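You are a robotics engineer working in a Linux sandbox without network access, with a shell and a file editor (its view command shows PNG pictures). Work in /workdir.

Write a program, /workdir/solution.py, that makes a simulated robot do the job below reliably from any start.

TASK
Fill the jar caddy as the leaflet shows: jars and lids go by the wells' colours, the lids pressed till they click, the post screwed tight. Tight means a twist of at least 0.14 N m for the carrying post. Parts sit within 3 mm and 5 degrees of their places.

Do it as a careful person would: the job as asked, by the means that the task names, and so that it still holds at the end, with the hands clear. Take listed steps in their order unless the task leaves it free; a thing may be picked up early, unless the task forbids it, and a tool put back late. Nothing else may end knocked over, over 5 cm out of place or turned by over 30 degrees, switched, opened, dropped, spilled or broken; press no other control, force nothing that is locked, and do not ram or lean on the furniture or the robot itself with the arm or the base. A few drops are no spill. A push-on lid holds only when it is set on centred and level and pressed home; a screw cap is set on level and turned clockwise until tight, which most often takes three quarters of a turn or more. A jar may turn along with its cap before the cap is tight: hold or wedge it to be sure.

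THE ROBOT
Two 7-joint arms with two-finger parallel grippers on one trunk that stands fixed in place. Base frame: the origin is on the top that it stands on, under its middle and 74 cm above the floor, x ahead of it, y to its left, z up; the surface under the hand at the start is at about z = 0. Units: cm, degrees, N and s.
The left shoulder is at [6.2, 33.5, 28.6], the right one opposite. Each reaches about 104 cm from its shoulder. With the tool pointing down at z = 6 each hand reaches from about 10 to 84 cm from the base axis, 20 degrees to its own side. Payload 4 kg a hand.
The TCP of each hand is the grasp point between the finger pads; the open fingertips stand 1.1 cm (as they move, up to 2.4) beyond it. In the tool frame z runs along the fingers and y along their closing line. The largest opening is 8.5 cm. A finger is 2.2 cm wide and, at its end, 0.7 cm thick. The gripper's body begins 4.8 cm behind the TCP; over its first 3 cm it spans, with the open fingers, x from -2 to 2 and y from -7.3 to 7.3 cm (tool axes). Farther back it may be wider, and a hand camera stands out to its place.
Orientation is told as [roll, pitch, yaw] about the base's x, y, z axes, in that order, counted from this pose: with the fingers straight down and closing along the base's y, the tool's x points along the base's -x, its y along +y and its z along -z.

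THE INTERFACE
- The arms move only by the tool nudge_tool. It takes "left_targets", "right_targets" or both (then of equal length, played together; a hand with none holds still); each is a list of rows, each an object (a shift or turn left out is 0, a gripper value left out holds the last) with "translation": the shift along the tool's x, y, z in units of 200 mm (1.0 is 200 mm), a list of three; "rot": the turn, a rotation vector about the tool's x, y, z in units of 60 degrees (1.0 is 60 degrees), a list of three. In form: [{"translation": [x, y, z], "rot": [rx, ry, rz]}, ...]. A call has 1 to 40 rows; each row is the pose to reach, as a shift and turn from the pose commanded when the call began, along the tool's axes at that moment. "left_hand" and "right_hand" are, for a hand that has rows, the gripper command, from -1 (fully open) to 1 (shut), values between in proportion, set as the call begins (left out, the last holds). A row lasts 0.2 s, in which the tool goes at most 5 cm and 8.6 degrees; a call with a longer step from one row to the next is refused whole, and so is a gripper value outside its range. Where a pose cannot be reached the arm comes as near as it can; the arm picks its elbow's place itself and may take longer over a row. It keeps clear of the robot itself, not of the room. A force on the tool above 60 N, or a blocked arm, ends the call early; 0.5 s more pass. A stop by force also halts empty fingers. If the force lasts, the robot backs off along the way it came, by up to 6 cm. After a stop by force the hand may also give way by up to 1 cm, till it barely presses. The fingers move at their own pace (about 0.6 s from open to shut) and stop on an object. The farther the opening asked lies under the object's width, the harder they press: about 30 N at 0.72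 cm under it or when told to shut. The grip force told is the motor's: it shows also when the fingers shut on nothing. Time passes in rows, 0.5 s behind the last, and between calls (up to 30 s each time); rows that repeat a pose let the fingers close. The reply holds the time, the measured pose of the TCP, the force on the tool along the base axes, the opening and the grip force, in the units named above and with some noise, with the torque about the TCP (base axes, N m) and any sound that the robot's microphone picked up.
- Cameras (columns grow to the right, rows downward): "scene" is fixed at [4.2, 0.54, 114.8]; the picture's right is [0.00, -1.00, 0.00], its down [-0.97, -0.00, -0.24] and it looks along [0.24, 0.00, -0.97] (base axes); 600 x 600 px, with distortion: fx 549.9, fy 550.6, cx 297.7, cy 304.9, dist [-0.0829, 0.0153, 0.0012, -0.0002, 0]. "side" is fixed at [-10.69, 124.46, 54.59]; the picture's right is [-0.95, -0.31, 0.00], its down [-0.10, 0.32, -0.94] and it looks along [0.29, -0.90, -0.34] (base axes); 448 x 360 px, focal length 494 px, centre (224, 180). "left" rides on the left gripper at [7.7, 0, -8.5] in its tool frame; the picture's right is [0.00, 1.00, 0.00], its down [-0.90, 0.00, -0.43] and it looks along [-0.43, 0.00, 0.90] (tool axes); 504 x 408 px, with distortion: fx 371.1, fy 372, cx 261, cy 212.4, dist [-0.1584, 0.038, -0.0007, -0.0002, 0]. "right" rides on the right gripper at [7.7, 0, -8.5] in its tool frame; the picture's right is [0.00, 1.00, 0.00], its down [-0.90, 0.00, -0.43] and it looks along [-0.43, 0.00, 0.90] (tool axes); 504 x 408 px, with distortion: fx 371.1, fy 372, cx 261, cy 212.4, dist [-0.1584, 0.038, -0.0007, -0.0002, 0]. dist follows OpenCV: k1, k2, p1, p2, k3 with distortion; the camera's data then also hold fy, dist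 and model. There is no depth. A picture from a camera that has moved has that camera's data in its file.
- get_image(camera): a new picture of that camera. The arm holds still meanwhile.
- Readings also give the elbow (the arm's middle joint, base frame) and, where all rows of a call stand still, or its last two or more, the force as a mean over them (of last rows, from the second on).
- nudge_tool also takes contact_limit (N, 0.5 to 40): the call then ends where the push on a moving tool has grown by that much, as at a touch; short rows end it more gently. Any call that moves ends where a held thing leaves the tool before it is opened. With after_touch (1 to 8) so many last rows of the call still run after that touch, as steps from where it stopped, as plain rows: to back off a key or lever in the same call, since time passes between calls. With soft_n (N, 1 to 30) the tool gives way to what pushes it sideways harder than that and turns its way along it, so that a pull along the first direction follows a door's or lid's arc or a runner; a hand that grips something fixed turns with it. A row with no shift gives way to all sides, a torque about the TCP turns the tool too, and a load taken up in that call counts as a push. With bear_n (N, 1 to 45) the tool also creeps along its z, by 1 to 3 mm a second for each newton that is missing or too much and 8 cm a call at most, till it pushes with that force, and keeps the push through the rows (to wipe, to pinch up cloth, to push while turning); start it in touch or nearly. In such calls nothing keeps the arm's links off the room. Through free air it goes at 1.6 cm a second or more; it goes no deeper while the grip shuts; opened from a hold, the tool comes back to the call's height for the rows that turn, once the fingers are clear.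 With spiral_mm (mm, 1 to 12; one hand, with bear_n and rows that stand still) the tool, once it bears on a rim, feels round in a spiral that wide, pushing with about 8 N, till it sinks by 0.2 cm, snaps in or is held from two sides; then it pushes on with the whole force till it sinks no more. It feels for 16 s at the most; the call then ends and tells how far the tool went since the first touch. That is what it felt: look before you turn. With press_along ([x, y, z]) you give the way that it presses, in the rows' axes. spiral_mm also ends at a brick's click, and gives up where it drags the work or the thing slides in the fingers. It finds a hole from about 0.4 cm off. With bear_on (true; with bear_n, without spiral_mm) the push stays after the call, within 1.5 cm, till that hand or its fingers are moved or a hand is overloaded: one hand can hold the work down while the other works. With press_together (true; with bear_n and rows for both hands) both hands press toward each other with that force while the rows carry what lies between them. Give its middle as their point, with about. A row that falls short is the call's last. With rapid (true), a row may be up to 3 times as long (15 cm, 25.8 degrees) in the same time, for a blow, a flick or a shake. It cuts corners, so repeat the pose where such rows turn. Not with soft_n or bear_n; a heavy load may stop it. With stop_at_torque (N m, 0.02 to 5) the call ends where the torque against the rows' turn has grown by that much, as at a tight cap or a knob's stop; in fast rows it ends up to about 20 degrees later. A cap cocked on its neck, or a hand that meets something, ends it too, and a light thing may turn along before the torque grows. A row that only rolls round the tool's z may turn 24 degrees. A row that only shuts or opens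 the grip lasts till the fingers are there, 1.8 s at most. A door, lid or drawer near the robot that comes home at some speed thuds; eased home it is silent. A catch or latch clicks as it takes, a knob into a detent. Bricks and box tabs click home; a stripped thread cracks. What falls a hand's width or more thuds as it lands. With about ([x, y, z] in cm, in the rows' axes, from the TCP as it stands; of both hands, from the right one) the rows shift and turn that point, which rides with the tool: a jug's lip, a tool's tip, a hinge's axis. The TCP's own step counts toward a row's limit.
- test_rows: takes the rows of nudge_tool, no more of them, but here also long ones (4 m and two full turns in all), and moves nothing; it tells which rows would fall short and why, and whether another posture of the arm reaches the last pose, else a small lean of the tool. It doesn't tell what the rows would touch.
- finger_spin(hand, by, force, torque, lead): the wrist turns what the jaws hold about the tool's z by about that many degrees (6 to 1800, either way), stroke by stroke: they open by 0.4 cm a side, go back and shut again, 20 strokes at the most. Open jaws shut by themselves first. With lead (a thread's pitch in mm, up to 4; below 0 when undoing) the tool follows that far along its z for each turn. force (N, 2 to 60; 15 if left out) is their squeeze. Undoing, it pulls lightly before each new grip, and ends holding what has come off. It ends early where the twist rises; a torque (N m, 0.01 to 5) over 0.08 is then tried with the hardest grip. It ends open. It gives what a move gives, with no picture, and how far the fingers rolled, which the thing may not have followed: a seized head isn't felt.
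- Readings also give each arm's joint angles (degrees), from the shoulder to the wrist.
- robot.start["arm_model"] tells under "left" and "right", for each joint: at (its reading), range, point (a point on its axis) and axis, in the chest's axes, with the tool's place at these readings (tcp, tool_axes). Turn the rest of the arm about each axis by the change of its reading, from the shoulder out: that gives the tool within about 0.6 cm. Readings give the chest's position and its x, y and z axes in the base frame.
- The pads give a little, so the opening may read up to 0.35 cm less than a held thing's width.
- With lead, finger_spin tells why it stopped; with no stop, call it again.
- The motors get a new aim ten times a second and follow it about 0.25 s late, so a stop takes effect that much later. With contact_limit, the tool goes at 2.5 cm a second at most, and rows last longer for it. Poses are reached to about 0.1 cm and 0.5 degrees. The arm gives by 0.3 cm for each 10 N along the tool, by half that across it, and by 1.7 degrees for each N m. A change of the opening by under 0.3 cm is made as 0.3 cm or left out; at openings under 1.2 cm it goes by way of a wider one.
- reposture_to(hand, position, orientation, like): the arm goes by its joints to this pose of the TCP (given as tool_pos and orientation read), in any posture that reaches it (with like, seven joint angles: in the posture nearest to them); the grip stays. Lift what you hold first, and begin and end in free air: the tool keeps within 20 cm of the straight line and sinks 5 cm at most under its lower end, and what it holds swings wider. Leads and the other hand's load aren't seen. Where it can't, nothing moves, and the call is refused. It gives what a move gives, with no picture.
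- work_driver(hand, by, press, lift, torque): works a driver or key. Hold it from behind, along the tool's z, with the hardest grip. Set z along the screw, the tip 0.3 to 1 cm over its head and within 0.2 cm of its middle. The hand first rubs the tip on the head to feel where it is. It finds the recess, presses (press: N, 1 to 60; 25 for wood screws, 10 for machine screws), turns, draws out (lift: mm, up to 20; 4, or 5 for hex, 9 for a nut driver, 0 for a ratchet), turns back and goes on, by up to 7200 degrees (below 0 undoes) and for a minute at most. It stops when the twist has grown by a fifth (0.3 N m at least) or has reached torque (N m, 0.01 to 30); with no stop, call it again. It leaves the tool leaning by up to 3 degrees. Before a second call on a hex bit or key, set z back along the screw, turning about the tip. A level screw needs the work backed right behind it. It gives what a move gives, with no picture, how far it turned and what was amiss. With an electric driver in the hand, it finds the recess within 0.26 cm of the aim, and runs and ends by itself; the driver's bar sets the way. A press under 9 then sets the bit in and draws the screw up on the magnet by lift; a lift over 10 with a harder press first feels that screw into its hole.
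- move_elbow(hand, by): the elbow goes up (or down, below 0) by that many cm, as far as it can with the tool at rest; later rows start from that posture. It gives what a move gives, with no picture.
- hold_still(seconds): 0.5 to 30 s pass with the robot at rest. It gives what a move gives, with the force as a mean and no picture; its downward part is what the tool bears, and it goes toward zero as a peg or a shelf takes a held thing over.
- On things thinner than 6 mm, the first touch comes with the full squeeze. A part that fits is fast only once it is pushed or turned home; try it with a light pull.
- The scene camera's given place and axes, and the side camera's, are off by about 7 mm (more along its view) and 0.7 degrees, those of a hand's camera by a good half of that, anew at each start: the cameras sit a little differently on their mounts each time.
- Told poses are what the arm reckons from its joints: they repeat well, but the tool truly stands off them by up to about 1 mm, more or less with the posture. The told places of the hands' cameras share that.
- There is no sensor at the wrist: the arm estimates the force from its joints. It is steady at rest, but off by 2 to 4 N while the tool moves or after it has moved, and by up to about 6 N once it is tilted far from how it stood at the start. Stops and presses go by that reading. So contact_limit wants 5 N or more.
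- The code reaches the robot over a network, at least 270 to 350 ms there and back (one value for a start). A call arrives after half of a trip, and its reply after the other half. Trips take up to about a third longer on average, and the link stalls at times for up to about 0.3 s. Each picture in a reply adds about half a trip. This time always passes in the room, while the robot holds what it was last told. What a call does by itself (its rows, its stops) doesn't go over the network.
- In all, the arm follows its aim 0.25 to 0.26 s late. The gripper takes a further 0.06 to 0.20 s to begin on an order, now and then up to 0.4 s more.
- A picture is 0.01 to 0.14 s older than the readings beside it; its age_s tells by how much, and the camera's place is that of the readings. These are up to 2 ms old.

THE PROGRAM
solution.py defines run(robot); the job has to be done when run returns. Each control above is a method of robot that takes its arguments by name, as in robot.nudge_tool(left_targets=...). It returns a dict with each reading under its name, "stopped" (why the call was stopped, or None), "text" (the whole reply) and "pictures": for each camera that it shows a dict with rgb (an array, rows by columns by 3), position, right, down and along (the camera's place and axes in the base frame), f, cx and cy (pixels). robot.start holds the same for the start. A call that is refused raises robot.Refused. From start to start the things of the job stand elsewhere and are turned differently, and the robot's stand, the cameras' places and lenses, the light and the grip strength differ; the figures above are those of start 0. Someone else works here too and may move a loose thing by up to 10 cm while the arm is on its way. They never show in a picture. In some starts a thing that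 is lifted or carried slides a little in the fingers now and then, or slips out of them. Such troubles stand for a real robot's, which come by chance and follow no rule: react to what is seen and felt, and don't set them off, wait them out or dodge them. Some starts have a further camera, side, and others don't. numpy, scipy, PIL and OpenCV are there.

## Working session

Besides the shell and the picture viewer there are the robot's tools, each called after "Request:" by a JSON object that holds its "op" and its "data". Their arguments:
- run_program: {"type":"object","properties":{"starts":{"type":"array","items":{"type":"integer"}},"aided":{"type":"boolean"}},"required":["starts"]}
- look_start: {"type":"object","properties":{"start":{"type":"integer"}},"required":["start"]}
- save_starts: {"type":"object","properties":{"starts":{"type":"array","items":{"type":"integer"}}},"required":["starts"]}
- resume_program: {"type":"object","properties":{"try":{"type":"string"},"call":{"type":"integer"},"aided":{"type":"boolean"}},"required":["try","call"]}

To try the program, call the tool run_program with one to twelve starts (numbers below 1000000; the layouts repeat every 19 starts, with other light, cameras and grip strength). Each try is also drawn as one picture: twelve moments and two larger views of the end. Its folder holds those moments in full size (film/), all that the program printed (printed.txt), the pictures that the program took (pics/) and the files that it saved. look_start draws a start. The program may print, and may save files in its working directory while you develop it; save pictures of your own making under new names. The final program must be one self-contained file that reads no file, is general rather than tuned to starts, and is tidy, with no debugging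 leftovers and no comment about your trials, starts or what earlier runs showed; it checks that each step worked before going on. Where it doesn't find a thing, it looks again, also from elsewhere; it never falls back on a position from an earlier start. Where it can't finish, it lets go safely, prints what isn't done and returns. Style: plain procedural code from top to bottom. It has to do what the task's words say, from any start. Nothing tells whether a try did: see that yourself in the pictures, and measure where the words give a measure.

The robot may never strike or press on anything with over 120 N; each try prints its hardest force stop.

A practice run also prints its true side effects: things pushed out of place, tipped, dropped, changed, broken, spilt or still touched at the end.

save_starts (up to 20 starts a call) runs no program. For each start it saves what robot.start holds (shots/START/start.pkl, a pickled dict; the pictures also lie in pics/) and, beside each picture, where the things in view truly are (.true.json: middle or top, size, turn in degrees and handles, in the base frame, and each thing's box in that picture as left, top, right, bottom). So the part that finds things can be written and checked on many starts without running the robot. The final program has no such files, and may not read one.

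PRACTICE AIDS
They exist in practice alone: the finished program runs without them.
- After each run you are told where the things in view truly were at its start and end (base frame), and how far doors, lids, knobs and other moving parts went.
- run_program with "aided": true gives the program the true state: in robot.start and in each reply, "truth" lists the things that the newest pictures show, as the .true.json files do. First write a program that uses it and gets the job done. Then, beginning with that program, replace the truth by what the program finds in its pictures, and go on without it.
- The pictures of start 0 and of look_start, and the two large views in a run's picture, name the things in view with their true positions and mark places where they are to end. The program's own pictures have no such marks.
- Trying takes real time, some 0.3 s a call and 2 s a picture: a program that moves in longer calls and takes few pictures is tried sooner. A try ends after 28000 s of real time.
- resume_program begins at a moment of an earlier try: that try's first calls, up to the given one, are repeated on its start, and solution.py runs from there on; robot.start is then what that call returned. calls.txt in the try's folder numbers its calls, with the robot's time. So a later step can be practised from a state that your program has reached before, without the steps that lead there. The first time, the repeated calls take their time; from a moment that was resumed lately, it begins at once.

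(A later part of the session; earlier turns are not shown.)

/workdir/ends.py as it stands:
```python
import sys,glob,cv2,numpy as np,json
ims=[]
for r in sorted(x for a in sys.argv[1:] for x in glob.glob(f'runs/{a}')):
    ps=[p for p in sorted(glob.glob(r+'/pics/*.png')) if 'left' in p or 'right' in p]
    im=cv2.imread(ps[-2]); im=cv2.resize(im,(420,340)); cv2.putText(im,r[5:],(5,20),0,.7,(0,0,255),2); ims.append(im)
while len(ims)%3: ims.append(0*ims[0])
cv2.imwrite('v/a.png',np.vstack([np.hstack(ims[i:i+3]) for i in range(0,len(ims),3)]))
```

Request:
{"op": "run_program", "data": {"starts": [104,112,113,114,115,116,117,118,119,120,121,122]}}

```text
start 104: the program ran to its end; ended at 1293 s after 496 calls; force stops 0; side effects: none; picture: runs/057_start104/film.png
truly, at the start (base frame, cm): jar caddy middle [33.8, -13.5, 2.3], turned 96.0 degrees; caper jar middle [39.7, 29.2, 3.8], turned -69.0 degrees; pistachio jar middle [46.0, 20.4, 3.8], turned -118.0 degrees; lemon zest jar middle [17.0, 27.1, 2.1], turned 96.0 degrees; chilli jar middle [38.5, 10.9, 3.8], turned -121.0 degrees; garlic jar middle [10.0, 18.0, 3.0], turned 154.0 degrees; pepper jar middle [47.6, 5.0, 3.8], turned -129.0 degrees; salt jar middle [36.7, 19.0, 3.8], turned 52.0 degrees; cumin jar middle [17.3, 11.9, 2.1], turned 96.0 degrees; teal lid middle [36.1, -53.3, 1.6], turned -28.0 degrees; green lid middle [24.9, -49.0, 1.6], turned -5.0 degrees; yellow lid middle [46.0, -42.2, 1.6], turned 90.0 degrees; red lid middle [19.5, -35.5, 0.8], turned 132.0 degrees; purple lid middle [45.7, -32.0, 1.6], turned 89.0 degrees; black lid middle [37.0, -33.7, 1.6], turned 90.0 degrees; blue lid middle [28.0, -42.2, 1.6], turned 90.0 degrees
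truly, at the end (base frame, cm): jar caddy middle [33.8, -13.5, 2.3], turned 96.0 degrees; caper jar middle [30.7, -23.4, 4.3], turned -129.0 degrees; pistachio jar middle [30.1, -17.1, 4.3], turned -58.0 degrees; lemon zest jar middle [29.4, -10.7, 4.3], turned 91.0 degrees; chilli jar middle [28.7, -4.3, 4.3], turned -150.0 degrees; garlic jar middle [38.9, -22.5, 4.3], turned -56.0 degrees; pepper jar middle [38.2, -16.2, 4.3], turned -129.0 degrees; salt jar middle [37.5, -9.8, 4.3], turned 82.0 degrees; cumin jar middle [36.9, -3.4, 4.3], turned -140.0 degrees; teal lid middle [30.7, -23.4, 7.1], turned 32.0 degrees; green lid middle [30.1, -17.1, 7.1], turned 100.0 degrees; yellow lid middle [29.4, -10.7, 7.1], turned 150.0 degrees; red lid middle [28.7, -4.3, 7.1], turned -139.0 degrees; purple lid middle [38.9, -22.5, 7.1], turned 119.0 degrees; black lid middle [38.2, -16.2, 7.1], turned 123.0 degrees; blue lid middle [37.5, -9.8, 7.1], turned -180.0 degrees
The caddy is filled.

start 112: the program ran to its end; ended at 1144 s after 427 calls; force stops 0; side effects: none; picture: runs/057_start112/film.png
truly, at the start (base frame, cm): jar caddy middle [38.9, 7.9, 2.3], turned -87.0 degrees; caper jar middle [41.1, 47.0, 3.8], turned 51.0 degrees; pistachio jar middle [43.7, 38.7, 3.8], turned 1.0 degrees; lemon zest jar middle [26.2, 50.2, 3.8], turned 161.0 degrees; chilli jar middle [37.3, 30.4, 3.8], turned 41.0 degrees; garlic jar middle [24.9, 39.1, 3.8], turned -148.0 degrees; pepper jar middle [45.1, 28.3, 3.8], turned -94.0 degrees; salt jar middle [36.8, 37.5, 3.8], turned -94.0 degrees; cumin jar middle [19.7, 27.7, 3.4], turned 156.0 degrees; teal lid middle [35.5, -31.3, 1.6], turned -147.0 degrees; green lid middle [28.0, -30.7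, 1.6], turned 90.0 degrees; yellow lid middle [44.4, -22.5, 1.6], turned 45.0 degrees; red lid middle [16.5, -10.4, 0.8], turned -32.0 degrees; purple lid middle [43.0, -14.1, 1.6], turned -171.0 degrees; black lid middle [33.2, -13.5, 1.6], turned -126.0 degrees; blue lid middle [18.1, -24.1, 0.8], turned -43.0 degrees
truly, at the end (base frame, cm): jar caddy middle [39.0, 7.9, 2.3], turned -87.0 degrees; caper jar middle [42.6, 17.6, 4.3], turned 9.0 degrees; pistachio jar middle [43.0, 11.3, 4.3], turned -59.0 degrees; lemon zest jar middle [43.3, 4.9, 4.3], turned 56.0 degrees; chilli jar middle [43.6, -1.6, 4.3], turned -3.0 degrees; garlic jar middle [34.4, 17.3, 4.3], turned 107.0 degrees; pepper jar middle [34.7, 11.0, 4.3], turned -142.0 degrees; salt jar middle [35.1, 4.5, 4.3], turned 146.0 degrees; cumin jar middle [35.4, -1.9, 4.3], turned -169.0 degrees; teal lid middle [42.6, 17.6, 7.1], turned -118.0 degrees; green lid middle [43.0, 11.3, 7.1], turned 105.0 degrees; yellow lid middle [43.3, 4.9, 7.1], turned 61.0 degrees; red lid middle [43.6, -1.6, 7.1], turned -2.0 degrees; purple lid middle [34.4, 17.3, 7.1], turned -140.0 degrees; black lid middle [34.7, 11.0, 7.1], turned -97.0 degrees; blue lid middle [35.1, 4.5, 7.1], turned 46.0 degrees
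The caddy is filled.

start 113: the program ran to its end; ended at 1167 s after 457 calls; force stops 0; side effects: none; picture: runs/057_start113/film.png
truly, at the start (base frame, cm): jar caddy middle [34.4, 10.8, 2.3], turned -8.0 degrees; caper jar middle [32.5, 50.4, 3.8], turned 80.0 degrees; pistachio jar middle [47.2, 38.1, 3.8], turned -93.0 degrees; lemon zest jar middle [16.5, 44.9, 3.0], turned 48.0 degrees; chilli jar middle [34.6, 30.6, 3.8], turned 92.0 degrees; garlic jar middle [22.6, 35.7, 3.8], turned 80.0 degrees; pepper jar middle [43.8, 28.9, 3.8], turned -92.0 degrees; salt jar middle [37.7, 36.8, 3.8], turned -32.0 degrees; cumin jar middle [25.8, 29.5, 3.8], turned -92.0 degrees; teal lid middle [36.7, -30.9, 1.6], turned 90.0 degrees; green lid middle [28.0, -30.7, 1.6], turned 90.0 degrees; yellow lid middle [46.0, -22.2, 1.6], turned 90.0 degrees; red lid middle [16.4, -11.6, 0.8], turned -44.0 degrees; purple lid middle [45.0, -10.2, 1.6], turned -152.0 degrees; black lid middle [32.2, -12.1, 1.6], turned 1.0 degrees; blue lid middle [8.3, -24.6, 0.8], turned 175.0 degrees
truly, at the end (base frame, cm): jar caddy middle [34.4, 10.8, 2.3], turned -8.0 degrees; caper jar middle [25.6, 16.2, 4.3], turned -10.0 degrees; pistachio jar middle [31.9, 15.3, 4.3], turned -137.0 degrees; lemon zest jar middle [38.3, 14.4, 4.3], turned 3.0 degrees; chilli jar middle [44.6, 13.4, 4.3], turned 33.0 degrees; garlic jar middle [24.4, 8.2, 4.3], turned 82.0 degrees; pepper jar middle [30.7, 7.2, 4.3], turned -123.0 degrees; salt jar middle [37.0, 6.3, 4.3], turned -77.0 degrees; cumin jar middle [43.4, 5.4, 4.3], turned -92.0 degrees; teal lid middle [25.6, 16.2, 7.1], turned 60.0 degrees; green lid middle [31.9, 15.3, 7.1], turned -164.0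 degrees; yellow lid middle [38.3, 14.4, 7.1], turned 120.0 degrees; red lid middle [44.6, 13.4, 7.1], turned 17.0 degrees; purple lid middle [24.4, 8.2, 7.1], turned -107.0 degrees; black lid middle [30.7, 7.2, 7.1], turned 17.0 degrees; blue lid middle [37.0, 6.3, 7.1], turned 25.0 degrees
the fingers met something on the way to the purple jar
The caddy is filled.

start 114: the program ran to its end; ended at 1390 s after 529 calls; force stops 0; side effects: none; picture: runs/057_start114/film.png
truly, at the start (base frame, cm): jar caddy middle [34.9, -2.3, 2.3], turned -14.0 degrees; caper jar middle [40.4, 33.8, 3.8], turned 103.0 degrees; pistachio jar middle [43.2, 27.6, 3.8], turned -102.0 degrees; lemon zest jar middle [26.2, 46.5, 2.1], turned -8.0 degrees; chilli jar middle [34.7, 19.0, 3.8], turned -171.0 degrees; garlic jar middle [17.0, 27.5, 3.0], turned 83.0 degrees; pepper jar middle [46.2, 16.8, 3.8], turned -90.0 degrees; salt jar middle [37.0, 27.2, 3.8], turned -90.0 degrees; cumin jar middle [28.0, 18.7, 3.8], turned -90.0 degrees; teal lid middle [40.1, -44.1, 1.6], turned -22.0 degrees; green lid middle [28.0, -35.3, 1.6], turned -71.0 degrees; yellow lid middle [47.3, -33.0, 1.6], turned -115.0 degrees; red lid middle [28.0, -23.7, 1.6], turned 90.0 degrees; purple lid middle [43.6, -21.7, 1.6], turned 108.0 degrees; black lid middle [37.0, -23.7, 1.6], turned 90.0 degrees; blue lid middle [15.9, -30.3, 0.8], turned -5.0 degrees
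truly, at the end (base frame, cm): jar caddy middle [34.9, -2.3, 2.3], turned -14.0 degrees; caper jar middle [26.5, 3.9, 4.3], turned 58.0 degrees; pistachio jar middle [32.8, 2.4, 4.3], turned 107.0 degrees; lemon zest jar middle [39.0, 0.9, 4.3], turned -30.0 degrees; chilli jar middle [45.2, -0.5, 4.3], turned -155.0 degrees; garlic jar middle [24.6, -4.0, 4.3], turned -177.0 degrees; pepper jar middle [30.8, -5.5, 4.3], turned -121.0 degrees; salt jar middle [37.1, -7.0, 4.3], turned -135.0 degrees; cumin jar middle [43.3, -8.6, 4.3], turned -75.0 degrees; teal lid middle [26.5, 3.9, 7.1], turned 53.0 degrees; green lid middle [32.8, 2.4, 7.1], turned 5.0 degrees; yellow lid middle [39.0, 0.9, 7.1], turned -9.0 degrees; red lid middle [45.2, -0.5, 7.1], turned 105.0 degrees; purple lid middle [24.6, -4.0, 7.1], turned 153.0 degrees; black lid middle [30.8, -5.5, 7.1], turned 119.0 degrees; blue lid middle [37.1, -7.0, 7.1], turned -95.0 degrees
The caddy is filled.

start 115: the program ran to its end; ended at 1143 s after 443 calls; force stops 0; side effects: none; picture: runs/057_start115/film.png
truly, at the start (base frame, cm): jar caddy middle [40.1, 5.7, 2.3], turned 89.0 degrees; caper jar middle [38.1, 55.6, 2.1], turned 179.0 degrees; pistachio jar middle [46.1, 36.8, 3.8], turned -91.0 degrees; lemon zest jar middle [24.4, 46.0, 3.8], turned -170.0 degrees; chilli jar middle [34.7, 24.2, 3.8], turned 94.0 degrees; garlic jar middle [26.3, 34.1, 3.8], turned -81.0 degrees; pepper jar middle [47.7, 25.3, 3.8], turned -77.0 degrees; salt jar middle [34.5, 36.2, 3.8], turned 106.0 degrees; cumin jar middle [24.5, 26.4, 3.8], turned -138.0 degrees; teal lid middle [32.6, -34.6, 1.6], turned 87.0 degrees; green lid middle [13.4, -22.9, 0.8], turned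 -17.0 degrees; yellow lid middle [46.5, -20.5, 1.6], turned 46.0 degrees; red lid middle [22.4, -15.0, 1.4], turned -58.0 degrees; purple lid middle [47.1, -12.5, 1.6], turned -146.0 degrees; black lid middle [38.5, -14.4, 1.6], turned 23.0 degrees; blue lid middle [28.0, -22.2, 1.6], turned 90.0 degrees
truly, at the end (base frame, cm): jar caddy middle [40.1, 5.7, 2.3], turned 89.0 degrees; caper jar middle [35.8, -3.9, 4.3], turned 175.0 degrees; pistachio jar middle [36.0, 2.5, 4.3], turned -139.0 degrees; lemon zest jar middle [36.2, 8.9, 4.3], turned -110.0 degrees; chilli jar middle [36.3, 15.3, 4.3], turned 79.0 degrees; garlic jar middle [44.0, -4.1, 4.3], turned 159.0 degrees; pepper jar middle [44.2, 2.3, 4.3], turned -122.0 degrees; salt jar middle [44.3, 8.7, 4.3], turned 61.0 degrees; cumin jar middle [44.5, 15.1, 4.3], turned -155.0 degrees; teal lid middle [35.8, -3.9, 7.1], turned 102.0 degrees; green lid middle [36.0, 2.5, 7.1], turned -77.0 degrees; yellow lid middle [36.2, 8.9, 7.1], turned 61.0 degrees; red lid middle [36.3, 15.3, 7.1], turned -102.0 degrees; purple lid middle [44.0, -4.1, 7.1], turned -131.0 degrees; black lid middle [44.2, 2.3, 7.1], turned 53.0 degrees; blue lid middle [44.3, 8.7, 7.1], turned 120.0 degrees
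the orange jar slipped out
The caddy is filled.

start 116: the program ran to its end; ended at 1158 s after 444 calls; force stops 0; side effects: none; picture: runs/057_start116/film.png
truly, at the start (base frame, cm): jar caddy middle [36.5, 7.5, 2.3], turned -90.0 degrees; caper jar middle [40.3, 49.0, 3.8], turned 92.0 degrees; pistachio jar middle [47.9, 38.6, 3.8], turned 56.0 degrees; lemon zest jar middle [26.3, 48.6, 3.8], turned -58.0 degrees; chilli jar middle [33.7, 23.0, 3.6], turned -89.0 degrees; garlic jar middle [19.6, 37.8, 3.0], turned 95.0 degrees; pepper jar middle [47.7, 25.5, 3.8], turned 121.0 degrees; salt jar middle [39.5, 35.7, 3.8], turned 14.0 degrees; cumin jar middle [28.0, 28.7, 3.8], turned -90.0 degrees; teal lid middle [37.0, -30.7, 1.6], turned 90.0 degrees; green lid middle [28.0, -30.7, 1.6], turned 90.0 degrees; yellow lid middle [47.2, -20.4, 1.6], turned 163.0 degrees; red lid middle [27.0, -10.6, 1.6], turned -168.0 degrees; purple lid middle [46.0, -13.7, 1.6], turned 90.0 degrees; black lid middle [39.0, -14.0, 1.6], turned 160.0 degrees; blue lid middle [16.8, -19.5, 0.8], turned 141.0 degrees
truly, at the end (base frame, cm): jar caddy middle [36.5, 7.5, 2.3], turned -90.0 degrees; caper jar middle [40.7, 17.1, 4.3], turned 48.0 degrees; pistachio jar middle [40.7, 10.7, 4.3], turned -30.0 degrees; lemon zest jar middle [40.7, 4.3, 4.3], turned -178.0 degrees; chilli jar middle [40.7, -2.2, 4.3], turned -120.0 degrees; garlic jar middle [32.4, 17.2, 4.3], turned -26.0 degrees; pepper jar middle [32.4, 10.7, 4.3], turned 91.0 degrees; salt jar middle [32.5, 4.3, 4.3], turned -47.0 degrees; cumin jar middle [32.4, -2.0, 4.3], turned 177.0 degrees; teal lid middle [40.7, 17.1, 7.1], turned 121.0 degrees; green lid middle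 [40.7, 10.7, 7.1], turned 120.0 degrees; yellow lid middle [40.7, 4.3, 7.1], turned 163.0 degrees; red lid middle [40.7, -2.2, 7.1], turned -153.0 degrees; purple lid middle [32.4, 17.2, 7.1], turned 120.0 degrees; black lid middle [32.4, 10.7, 7.1], turned -125.0 degrees; blue lid middle [32.5, 4.3, 7.1], turned -159.0 degrees
the green jar slipped out
The caddy is filled.

start 117: the program ran to its end; ended at 1293 s after 490 calls; force stops 0; side effects: none; picture: runs/057_start117/film.png
truly, at the start (base frame, cm): jar caddy middle [37.0, 3.2, 2.3], turned -99.0 degrees; caper jar middle [40.4, 41.2, 3.8], turned -111.0 degrees; pistachio jar middle [46.1, 33.2, 3.8], turned -91.0 degrees; lemon zest jar middle [25.9, 40.1, 3.8], turned 57.0 degrees; chilli jar middle [37.7, 23.2, 3.8], turned -93.0 degrees; garlic jar middle [12.5, 20.2, 3.0], turned 105.0 degrees; pepper jar middle [47.3, 23.5, 3.8], turned -10.0 degrees; salt jar middle [33.2, 33.2, 3.8], turned 117.0 degrees; cumin jar middle [21.1, 15.6, 2.1], turned 163.0 degrees; teal lid middle [32.7, -40.7, 1.5], turned -138.0 degrees; green lid middle [21.1, -39.1, 1.2], turned 20.0 degrees; yellow lid middle [47.4, -26.1, 1.6], turned -32.0 degrees; red lid middle [19.4, -16.4, 0.8], turned -87.0 degrees; purple lid middle [43.5, -17.2, 1.6], turned -75.0 degrees; black lid middle [36.1, -15.4, 1.6], turned -92.0 degrees; blue lid middle [21.2, -30.1, 1.2], turned -60.0 degrees
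truly, at the end (base frame, cm): jar caddy middle [37.1, 3.1, 2.3], turned -99.0 degrees; caper jar middle [42.6, 12.0, 4.3], turned -141.0 degrees; pistachio jar middle [41.7, 5.6, 4.3], turned -151.0 degrees; lemon zest jar middle [40.6, -0.7, 4.3], turned -47.0 degrees; chilli jar middle [39.6, -7.0, 4.3], turned -137.0 degrees; garlic jar middle [34.5, 13.3, 4.3], turned 75.0 degrees; pepper jar middle [33.6, 7.0, 4.3], turned -56.0 degrees; salt jar middle [32.5, 0.7, 4.3], turned 42.0 degrees; cumin jar middle [31.5, -5.6, 4.3], turned 124.0 degrees; teal lid middle [42.6, 12.0, 7.1], turned -56.0 degrees; green lid middle [41.7, 5.6, 7.1], turned 73.0 degrees; yellow lid middle [40.6, -0.7, 7.1], turned -44.0 degrees; red lid middle [39.6, -7.0, 7.1], turned -131.0 degrees; purple lid middle [34.5, 13.3, 7.1], turned -39.0 degrees; black lid middle [33.6, 7.0, 7.1], turned -62.0 degrees; blue lid middle [32.5, 0.7, 7.1], turned 54.0 degrees
the yellow jar slipped out
the fingers didn't get hold of the orange jar
The caddy is filled.

start 118: the program ran to its end; ended at 1206 s after 456 calls; force stops 0; side effects: none; picture: runs/057_start118/film.png
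truly, at the start (base frame, cm): jar caddy middle [31.9, 2.5, 2.3], turned -75.0 degrees; caper jar middle [32.3, 38.1, 3.8], turned 95.0 degrees; pistachio jar middle [38.8, 30.9, 3.8], turned -162.0 degrees; lemon zest jar middle [22.9, 43.4, 3.8], turned 79.0 degrees; chilli jar middle [28.0, 21.4, 3.8], turned -83.0 degrees; garlic jar middle [4.1, 23.4, 3.0], turned -16.0 degrees; pepper jar middle [41.0, 23.7, 3.8], turned -90.0 degrees; salt jar middle [30.3, 30.8, 3.8], turned 23.0 degrees; cumin jar middle [18.7, 22.2, 3.8], turned 176.0 degrees; teal lid middle [31.9, -38.2, 1.6], turned 33.0 degrees; green lid middle [17.1, -39.1, 1.4], turned -44.0 degrees; yellow lid middle [40.9, -28.6, 1.6], turned 87.0 degrees; red lid middle [16.6, -22.0, 1.3], turned 11.0 degrees; purple lid middle [42.1, -18.8, 1.6], turned -108.0 degrees; black lid middle [33.3, -21.3, 1.6], turned -6.0 degrees; blue lid middle [22.9, -27.8, 1.6], turned 87.0 degrees
truly, at the end (base frame, cm): jar caddy middle [31.9, 2.5, 2.3], turned -75.0 degrees; caper jar middle [33.4, 12.9, 4.3], turned 35.0 degrees; pistachio jar middle [35.1, 6.7, 4.3], turned 168.0 degrees; lemon zest jar middle [36.7, 0.4, 4.3], turned 139.0 degrees; chilli jar middle [38.3, -5.8, 4.3], turned 7.0 degrees; garlic jar middle [25.5, 10.8, 4.3], turned 89.0 degrees; pepper jar middle [27.1, 4.6, 4.3], turned -119.0 degrees; salt jar middle [28.8, -1.5, 4.3], turned -38.0 degrees; cumin jar middle [30.4, -7.7, 4.3], turned 146.0 degrees; teal lid middle [33.4, 12.9, 7.1], turned 107.0 degrees; green lid middle [35.1, 6.7, 7.1], turned -14.0 degrees; yellow lid middle [36.7, 0.4, 7.1], turned 103.0 degrees; red lid middle [38.3, -5.8, 7.1], turned 116.0 degrees; purple lid middle [25.5, 10.8, 7.1], turned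 -62.0 degrees; black lid middle [27.1, 4.6, 7.1], turned 25.0 degrees; blue lid middle [28.8, -1.5, 7.1], turned 148.0 degrees
the fingers didn't get hold of the teal jar
there is no free way
The caddy is filled.

start 119: the program ran to its end; ended at 1303 s after 504 calls; force stops 0; side effects: none; picture: runs/057_start119/film.png
truly, at the start (base frame, cm): jar caddy middle [34.5, 4.4, 2.3], turned -14.0 degrees; caper jar middle [42.0, 41.7, 3.8], turned -108.0 degrees; pistachio jar middle [49.5, 36.1, 3.8], turned 172.0 degrees; lemon zest jar middle [24.4, 43.5, 3.8], turned -49.0 degrees; chilli jar middle [36.5, 21.9, 3.8], turned -94.0 degrees; garlic jar middle [28.1, 31.0, 3.8], turned -94.0 degrees; pepper jar middle [46.7, 28.1, 3.8], turned 131.0 degrees; salt jar middle [39.3, 34.5, 3.8], turned 174.0 degrees; cumin jar middle [23.6, 22.6, 3.8], turned -71.0 degrees; teal lid middle [34.8, -36.4, 1.6], turned 58.0 degrees; green lid middle [14.7, -27.9, 0.8], turned -35.0 degrees; yellow lid middle [49.0, -29.5, 1.6], turned -22.0 degrees; red lid middle [22.6, -20.4, 1.5], turned -147.0 degrees; purple lid middle [45.7, -15.4, 1.6], turned 56.0 degrees; black lid middle [32.8, -15.7, 1.6], turned -79.0 degrees; blue lid middle [28.0, -27.2, 1.6], turned 90.0 degrees
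truly, at the end (base frame, cm): jar caddy middle [34.6, 4.4, 2.3], turned -14.0 degrees; caper jar middle [26.2, 10.8, 4.3], turned 34.0 degrees; pistachio jar middle [32.4, 9.2, 4.3], turned 82.0 degrees; lemon zest jar middle [38.6, 7.7, 4.3], turned 161.0 degrees; chilli jar middle [44.9, 6.1, 4.3], turned -109.0 degrees; garlic jar middle [24.3, 2.8, 4.3], turned -108.0 degrees; pepper jar middle [30.5, 1.3, 4.3], turned 86.0 degrees; salt jar middle [36.8, -0.3, 4.3], turned 114.0 degrees; cumin jar middle [42.9, -1.8, 4.3], turned 155.0 degrees; teal lid middle [26.2, 10.8, 7.1], turned 148.0 degrees; green lid middle [32.4, 9.2, 7.1], turned -125.0 degrees; yellow lid middle [38.6, 7.7, 7.1], turned 5.0 degrees; red lid middle [44.9, 6.1, 7.1], turned -178.0 degrees; purple lid middle [24.3, 2.8, 7.1], turned 101.0 degrees; black lid middle [30.5, 1.3, 7.1], turned -64.0 degrees; blue lid middle [36.8, -0.3, 7.1], turned 75.0 degrees
the teal jar slipped out
the yellow lid slipped out
the post slipped out
The caddy is filled.

start 120: the program ran to its end; ended at 1167 s after 441 calls; force stops 0; side effects: none; picture: runs/057_start120/film.png
truly, at the start (base frame, cm): jar caddy middle [42.6, -2.4, 2.3], turned 80.0 degrees; caper jar middle [40.3, 37.8, 3.8], turned -55.0 degrees; pistachio jar middle [44.9, 25.6, 3.8], turned -36.0 degrees; lemon zest jar middle [27.9, 39.9, 3.8], turned 41.0 degrees; chilli jar middle [39.3, 18.5, 3.8], turned 0.0 degrees; garlic jar middle [15.2, 30.3, 3.0], turned -171.0 degrees; pepper jar middle [46.0, 18.7, 3.8], turned -90.0 degrees; salt jar middle [37.7, 29.1, 3.8], turned 5.0 degrees; cumin jar middle [23.4, 19.1, 3.8], turned -17.0 degrees; teal lid middle [35.7, -44.0, 1.6], turned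 132.0 degrees; green lid middle [23.3, -42.9, 1.6], turned -165.0 degrees; yellow lid middle [46.0, -32.2, 1.6], turned 90.0 degrees; red lid middle [10.1, -20.1, 0.8], turned -32.0 degrees; purple lid middle [44.5, -25.4, 1.6], turned -179.0 degrees; black lid middle [37.6, -21.4, 1.6], turned 26.0 degrees; blue lid middle [26.2, -29.8, 1.6], turned -159.0 degrees
truly, at the end (base frame, cm): jar caddy middle [42.6, -2.4, 2.3], turned 80.0 degrees; caper jar middle [37.0, -11.1, 4.3], turned -116.0 degrees; pistachio jar middle [38.0, -4.9, 4.3], turned -80.0 degrees; lemon zest jar middle [39.3, 1.4, 4.3], turned 116.0 degrees; chilli jar middle [40.4, 7.7, 4.3], turned 46.0 degrees; garlic jar middle [45.0, -12.6, 4.3], turned 40.0 degrees; pepper jar middle [46.2, -6.2, 4.3], turned -110.0 degrees; salt jar middle [47.3, 0.0, 4.3], turned -25.0 degrees; cumin jar middle [48.5, 6.3, 4.3], turned -62.0 degrees; teal lid middle [37.0, -11.1, 7.1], turned -167.0 degrees; green lid middle [38.0, -4.9, 7.1], turned -134.0 degrees; yellow lid middle [39.3, 1.4, 7.1], turned 90.0 degrees; red lid middle [40.4, 7.7, 7.1], turned 131.0 degrees; purple lid middle [45.0, -12.6, 7.1], turned -164.0 degrees; black lid middle [46.2, -6.2, 7.1], turned 41.0 degrees; blue lid middle [47.3, 0.0, 7.1], turned -68.0 degrees
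The caddy is filled.

start 121: the program ran to its end; ended at 1373 s after 513 calls; force stops 0; side effects: none; picture: runs/057_start121/film.png
truly, at the start (base frame, cm): jar caddy middle [37.7, 2.9, 2.3], turned -92.0 degrees; caper jar middle [34.7, 40.7, 3.8], turned -13.0 degrees; pistachio jar middle [48.6, 29.6, 3.8], turned -72.0 degrees; lemon zest jar middle [15.4, 41.1, 3.0], turned 157.0 degrees; chilli jar middle [37.0, 23.7, 3.8], turned -90.0 degrees; garlic jar middle [23.8, 33.4, 3.8], turned -122.0 degrees; pepper jar middle [42.7, 23.1, 3.8], turned -85.0 degrees; salt jar middle [37.0, 32.2, 3.8], turned -90.0 degrees; cumin jar middle [27.4, 20.8, 3.8], turned -37.0 degrees; teal lid middle [34.4, -40.3, 1.4], turned 176.0 degrees; green lid middle [19.6, -34.0, 1.3], turned -138.0 degrees; yellow lid middle [47.2, -27.8, 1.6], turned 42.0 degrees; red lid middle [24.3, -13.9, 1.6], turned 70.0 degrees; purple lid middle [40.0, -22.0, 1.6], turned -163.0 degrees; black lid middle [35.9, -14.8, 1.6], turned -85.0 degrees; blue lid middle [20.3, -25.1, 1.3], turned 56.0 degrees
truly, at the end (base frame, cm): jar caddy middle [37.7, 2.9, 2.3], turned -92.0 degrees; caper jar middle [42.2, 12.4, 4.3], turned -58.0 degrees; pistachio jar middle [42.0, 6.0, 4.3], turned -72.0 degrees; lemon zest jar middle [41.7, -0.5, 4.3], turned -173.0 degrees; chilli jar middle [41.5, -7.0, 4.3], turned -60.0 degrees; garlic jar middle [34.0, 12.7, 4.3], turned -77.0 degrees; pepper jar middle [33.8, 6.2, 4.3], turned -99.0 degrees; salt jar middle [33.5, -0.2, 4.3], turned -121.0 degrees; cumin jar middle [33.4, -6.6, 4.3], turned 37.0 degrees; teal lid middle [42.2, 12.4, 7.1], turned -90.0 degrees; green lid middle [42.0, 6.0, 7.1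], turned -65.0 degrees; yellow lid middle [41.7, -0.5, 7.1], turned 71.0 degrees; red lid middle [41.5, -7.0, 7.1], turned 86.0 degrees; purple lid middle [34.0, 12.7, 7.1], turned -119.0 degrees; black lid middle [33.8, 6.2, 7.1], turned -70.0 degrees; blue lid middle [33.5, -0.2, 7.1], turned 131.0 degrees
the post slipped out
the post slipped out
the post slipped out
The caddy is filled.

start 122: the program ran to its end; ended at 1356 s after 527 calls; force stops 0; side effects: none; picture: runs/057_start122/film.png
truly, at the start (base frame, cm): jar caddy middle [36.4, -2.1, 2.3], turned 17.0 degrees; caper jar middle [35.8, 38.4, 3.8], turned 23.0 degrees; pistachio jar middle [46.8, 32.5, 3.8], turned -102.0 degrees; lemon zest jar middle [25.7, 34.2, 3.8], turned -145.0 degrees; chilli jar middle [38.9, 19.3, 3.8], turned -2.0 degrees; garlic jar middle [28.5, 27.5, 3.8], turned -89.0 degrees; pepper jar middle [42.1, 11.4, 2.1], turned -26.0 degrees; salt jar middle [38.8, 27.4, 3.8], turned -71.0 degrees; cumin jar middle [8.4, 16.1, 3.0], turned -16.0 degrees; teal lid middle [38.7, -42.1, 1.6], turned 150.0 degrees; green lid middle [16.1, -38.8, 0.8], turned -174.0 degrees; yellow lid middle [48.6, -29.7, 1.6], turned 146.0 degrees; red lid middle [27.5, -19.5, 1.6], turned -161.0 degrees; purple lid middle [47.5, -18.8, 1.6], turned 114.0 degrees; black lid middle [38.7, -23.3, 1.6], turned -150.0 degrees; blue lid middle [24.6, -30.7, 1.6], turned -136.0 degrees
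truly, at the end (base frame, cm): jar caddy middle [36.3, -2.0, 2.3], turned 18.0 degrees; caper jar middle [26.0, -1.0, 4.3], turned -52.0 degrees; pistachio jar middle [32.1, 1.0, 4.3], turned -176.0 degrees; lemon zest jar middle [38.2, 2.9, 4.3], turned 111.0 degrees; chilli jar middle [44.2, 5.0, 4.3], turned -16.0 degrees; garlic jar middle [28.5, -8.7, 4.3], turned -88.0 degrees; pepper jar middle [34.6, -6.8, 4.3], turned 28.0 degrees; salt jar middle [40.7, -4.8, 4.3], turned -115.0 degrees; cumin jar middle [46.8, -2.9, 4.3], turned 135.0 degrees; teal lid middle [26.0, -1.0, 7.1], turned -135.0 degrees; green lid middle [32.1, 1.0, 7.1], turned -143.0 degrees; yellow lid middle [38.2, 2.9, 7.1], turned -154.0 degrees; red lid middle [44.2, 5.0, 7.1], turned -177.0 degrees; purple lid middle [28.5, -8.7, 7.1], turned 144.0 degrees; black lid middle [34.6, -6.8, 7.1], turned -120.0 degrees; blue lid middle [40.7, -4.8, 7.1], turned -165.0 degrees
The caddy is filled.
```

```bash
cd /workdir; cmp solution.py runs/057_start122/solution.py && echo "solution.py is the file that ran"; python ends.py '057_*'; cat runs/057_*/printed.txt | sed -E 's/the (red|yellow|green|teal|orange|blue|black|purple) /the /' | sort | uniq -c; grep -n "#" solution.py | grep -v -- "-----" | cut -c1-170 | sed -E 's/^([0-9]+):.*#/\1 #/'
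```

```text
solution.py is the file that ran
     12 The caddy is filled.
      2 the fingers didn't get hold of the jar
      1 the fingers met something on the way to the jar
      4 the jar slipped out
      1 the lid slipped out
      4 the post slipped out
      1 there is no free way
13 # The leaflet's order, for the jars and again for the lids.
16 # Hue, its spread, and the saturations between which a paint begins to count.
24 # solids: cylinders (from, to, radius) along the axis, for keeping clear.
25 # faces: cones (from, radius, to, radius, paint, weight), for recognising.
26 # rims: circles (station, radius, paint, side on which the body lies, what ends there).
27 # sides: cones (from, radius, to, radius, paint) whose flanks show as edges.
28 # mark: the station of the patch of colour that catches the eye; heights: where that patch is sought.
29 # plain: the match that a part in plain sight reaches.
57 # the height of a part's foot when it has been set in
58 # how far a part sinks to there from where it meets the rim
59 # the least height at which a part is carried
61 # the twist in N m
64 # from the leaflet's foot
74 # the shifts and the turn of a thing that stays on the ground
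78 # By how much the fingers open wider than a part: to take it, to take it from a tight place, and to let go.
81 # Places of the left hand's camera with the hand's yaw and pitch; the right hand mirrors them.
87 # the robot, its last readings, the cameras' corrections
88 # poses (x, y, yaw) of the caddy, the mats and the leaflet; the wells' colours
89 # the jars, the lids and the post, by name
727 # a jar's ends look much alike
822 # on the stud, its knob doesn't stand out by its colour
950 # the scene camera's stand
1005 # a swing may sag a little
1032 # by its two ends
1473 # what was seen there may not be the part at all
1503 # a mirrored pose looks alike
1597 # it hangs on the thread, so it is on after all
1655 # it has jammed on the way down, so it is taken off again
1786 # a sheen may hide the colour alone
```

View /workdir/v/a.png

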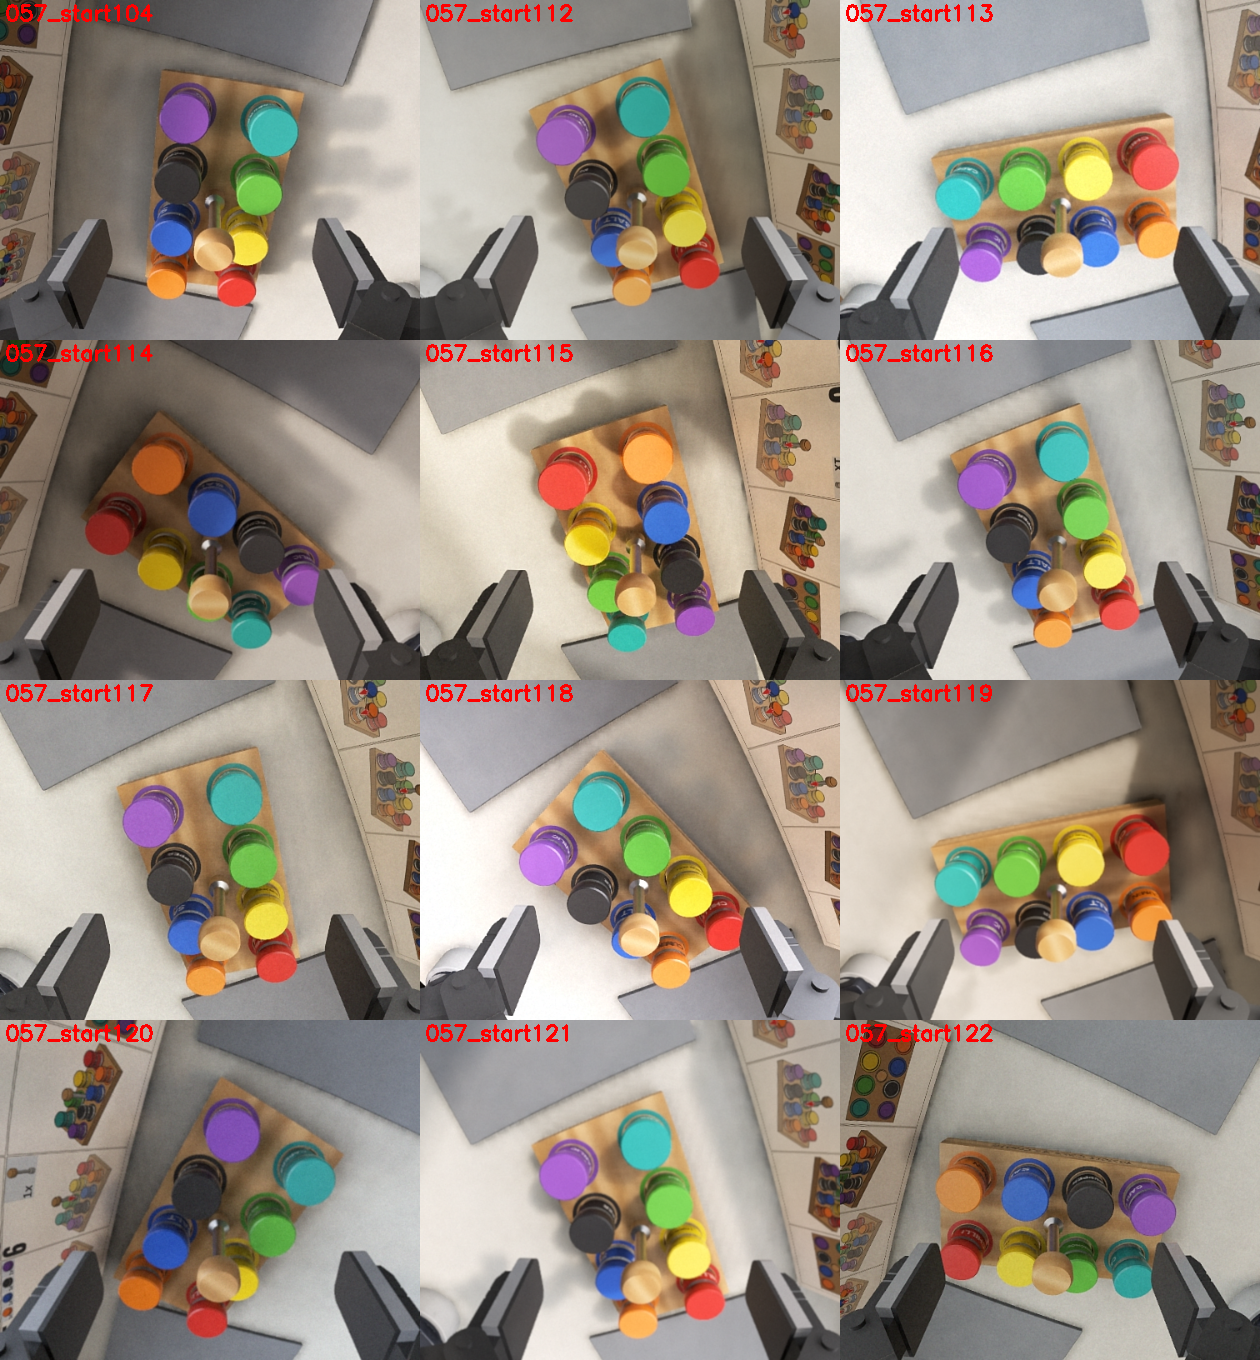

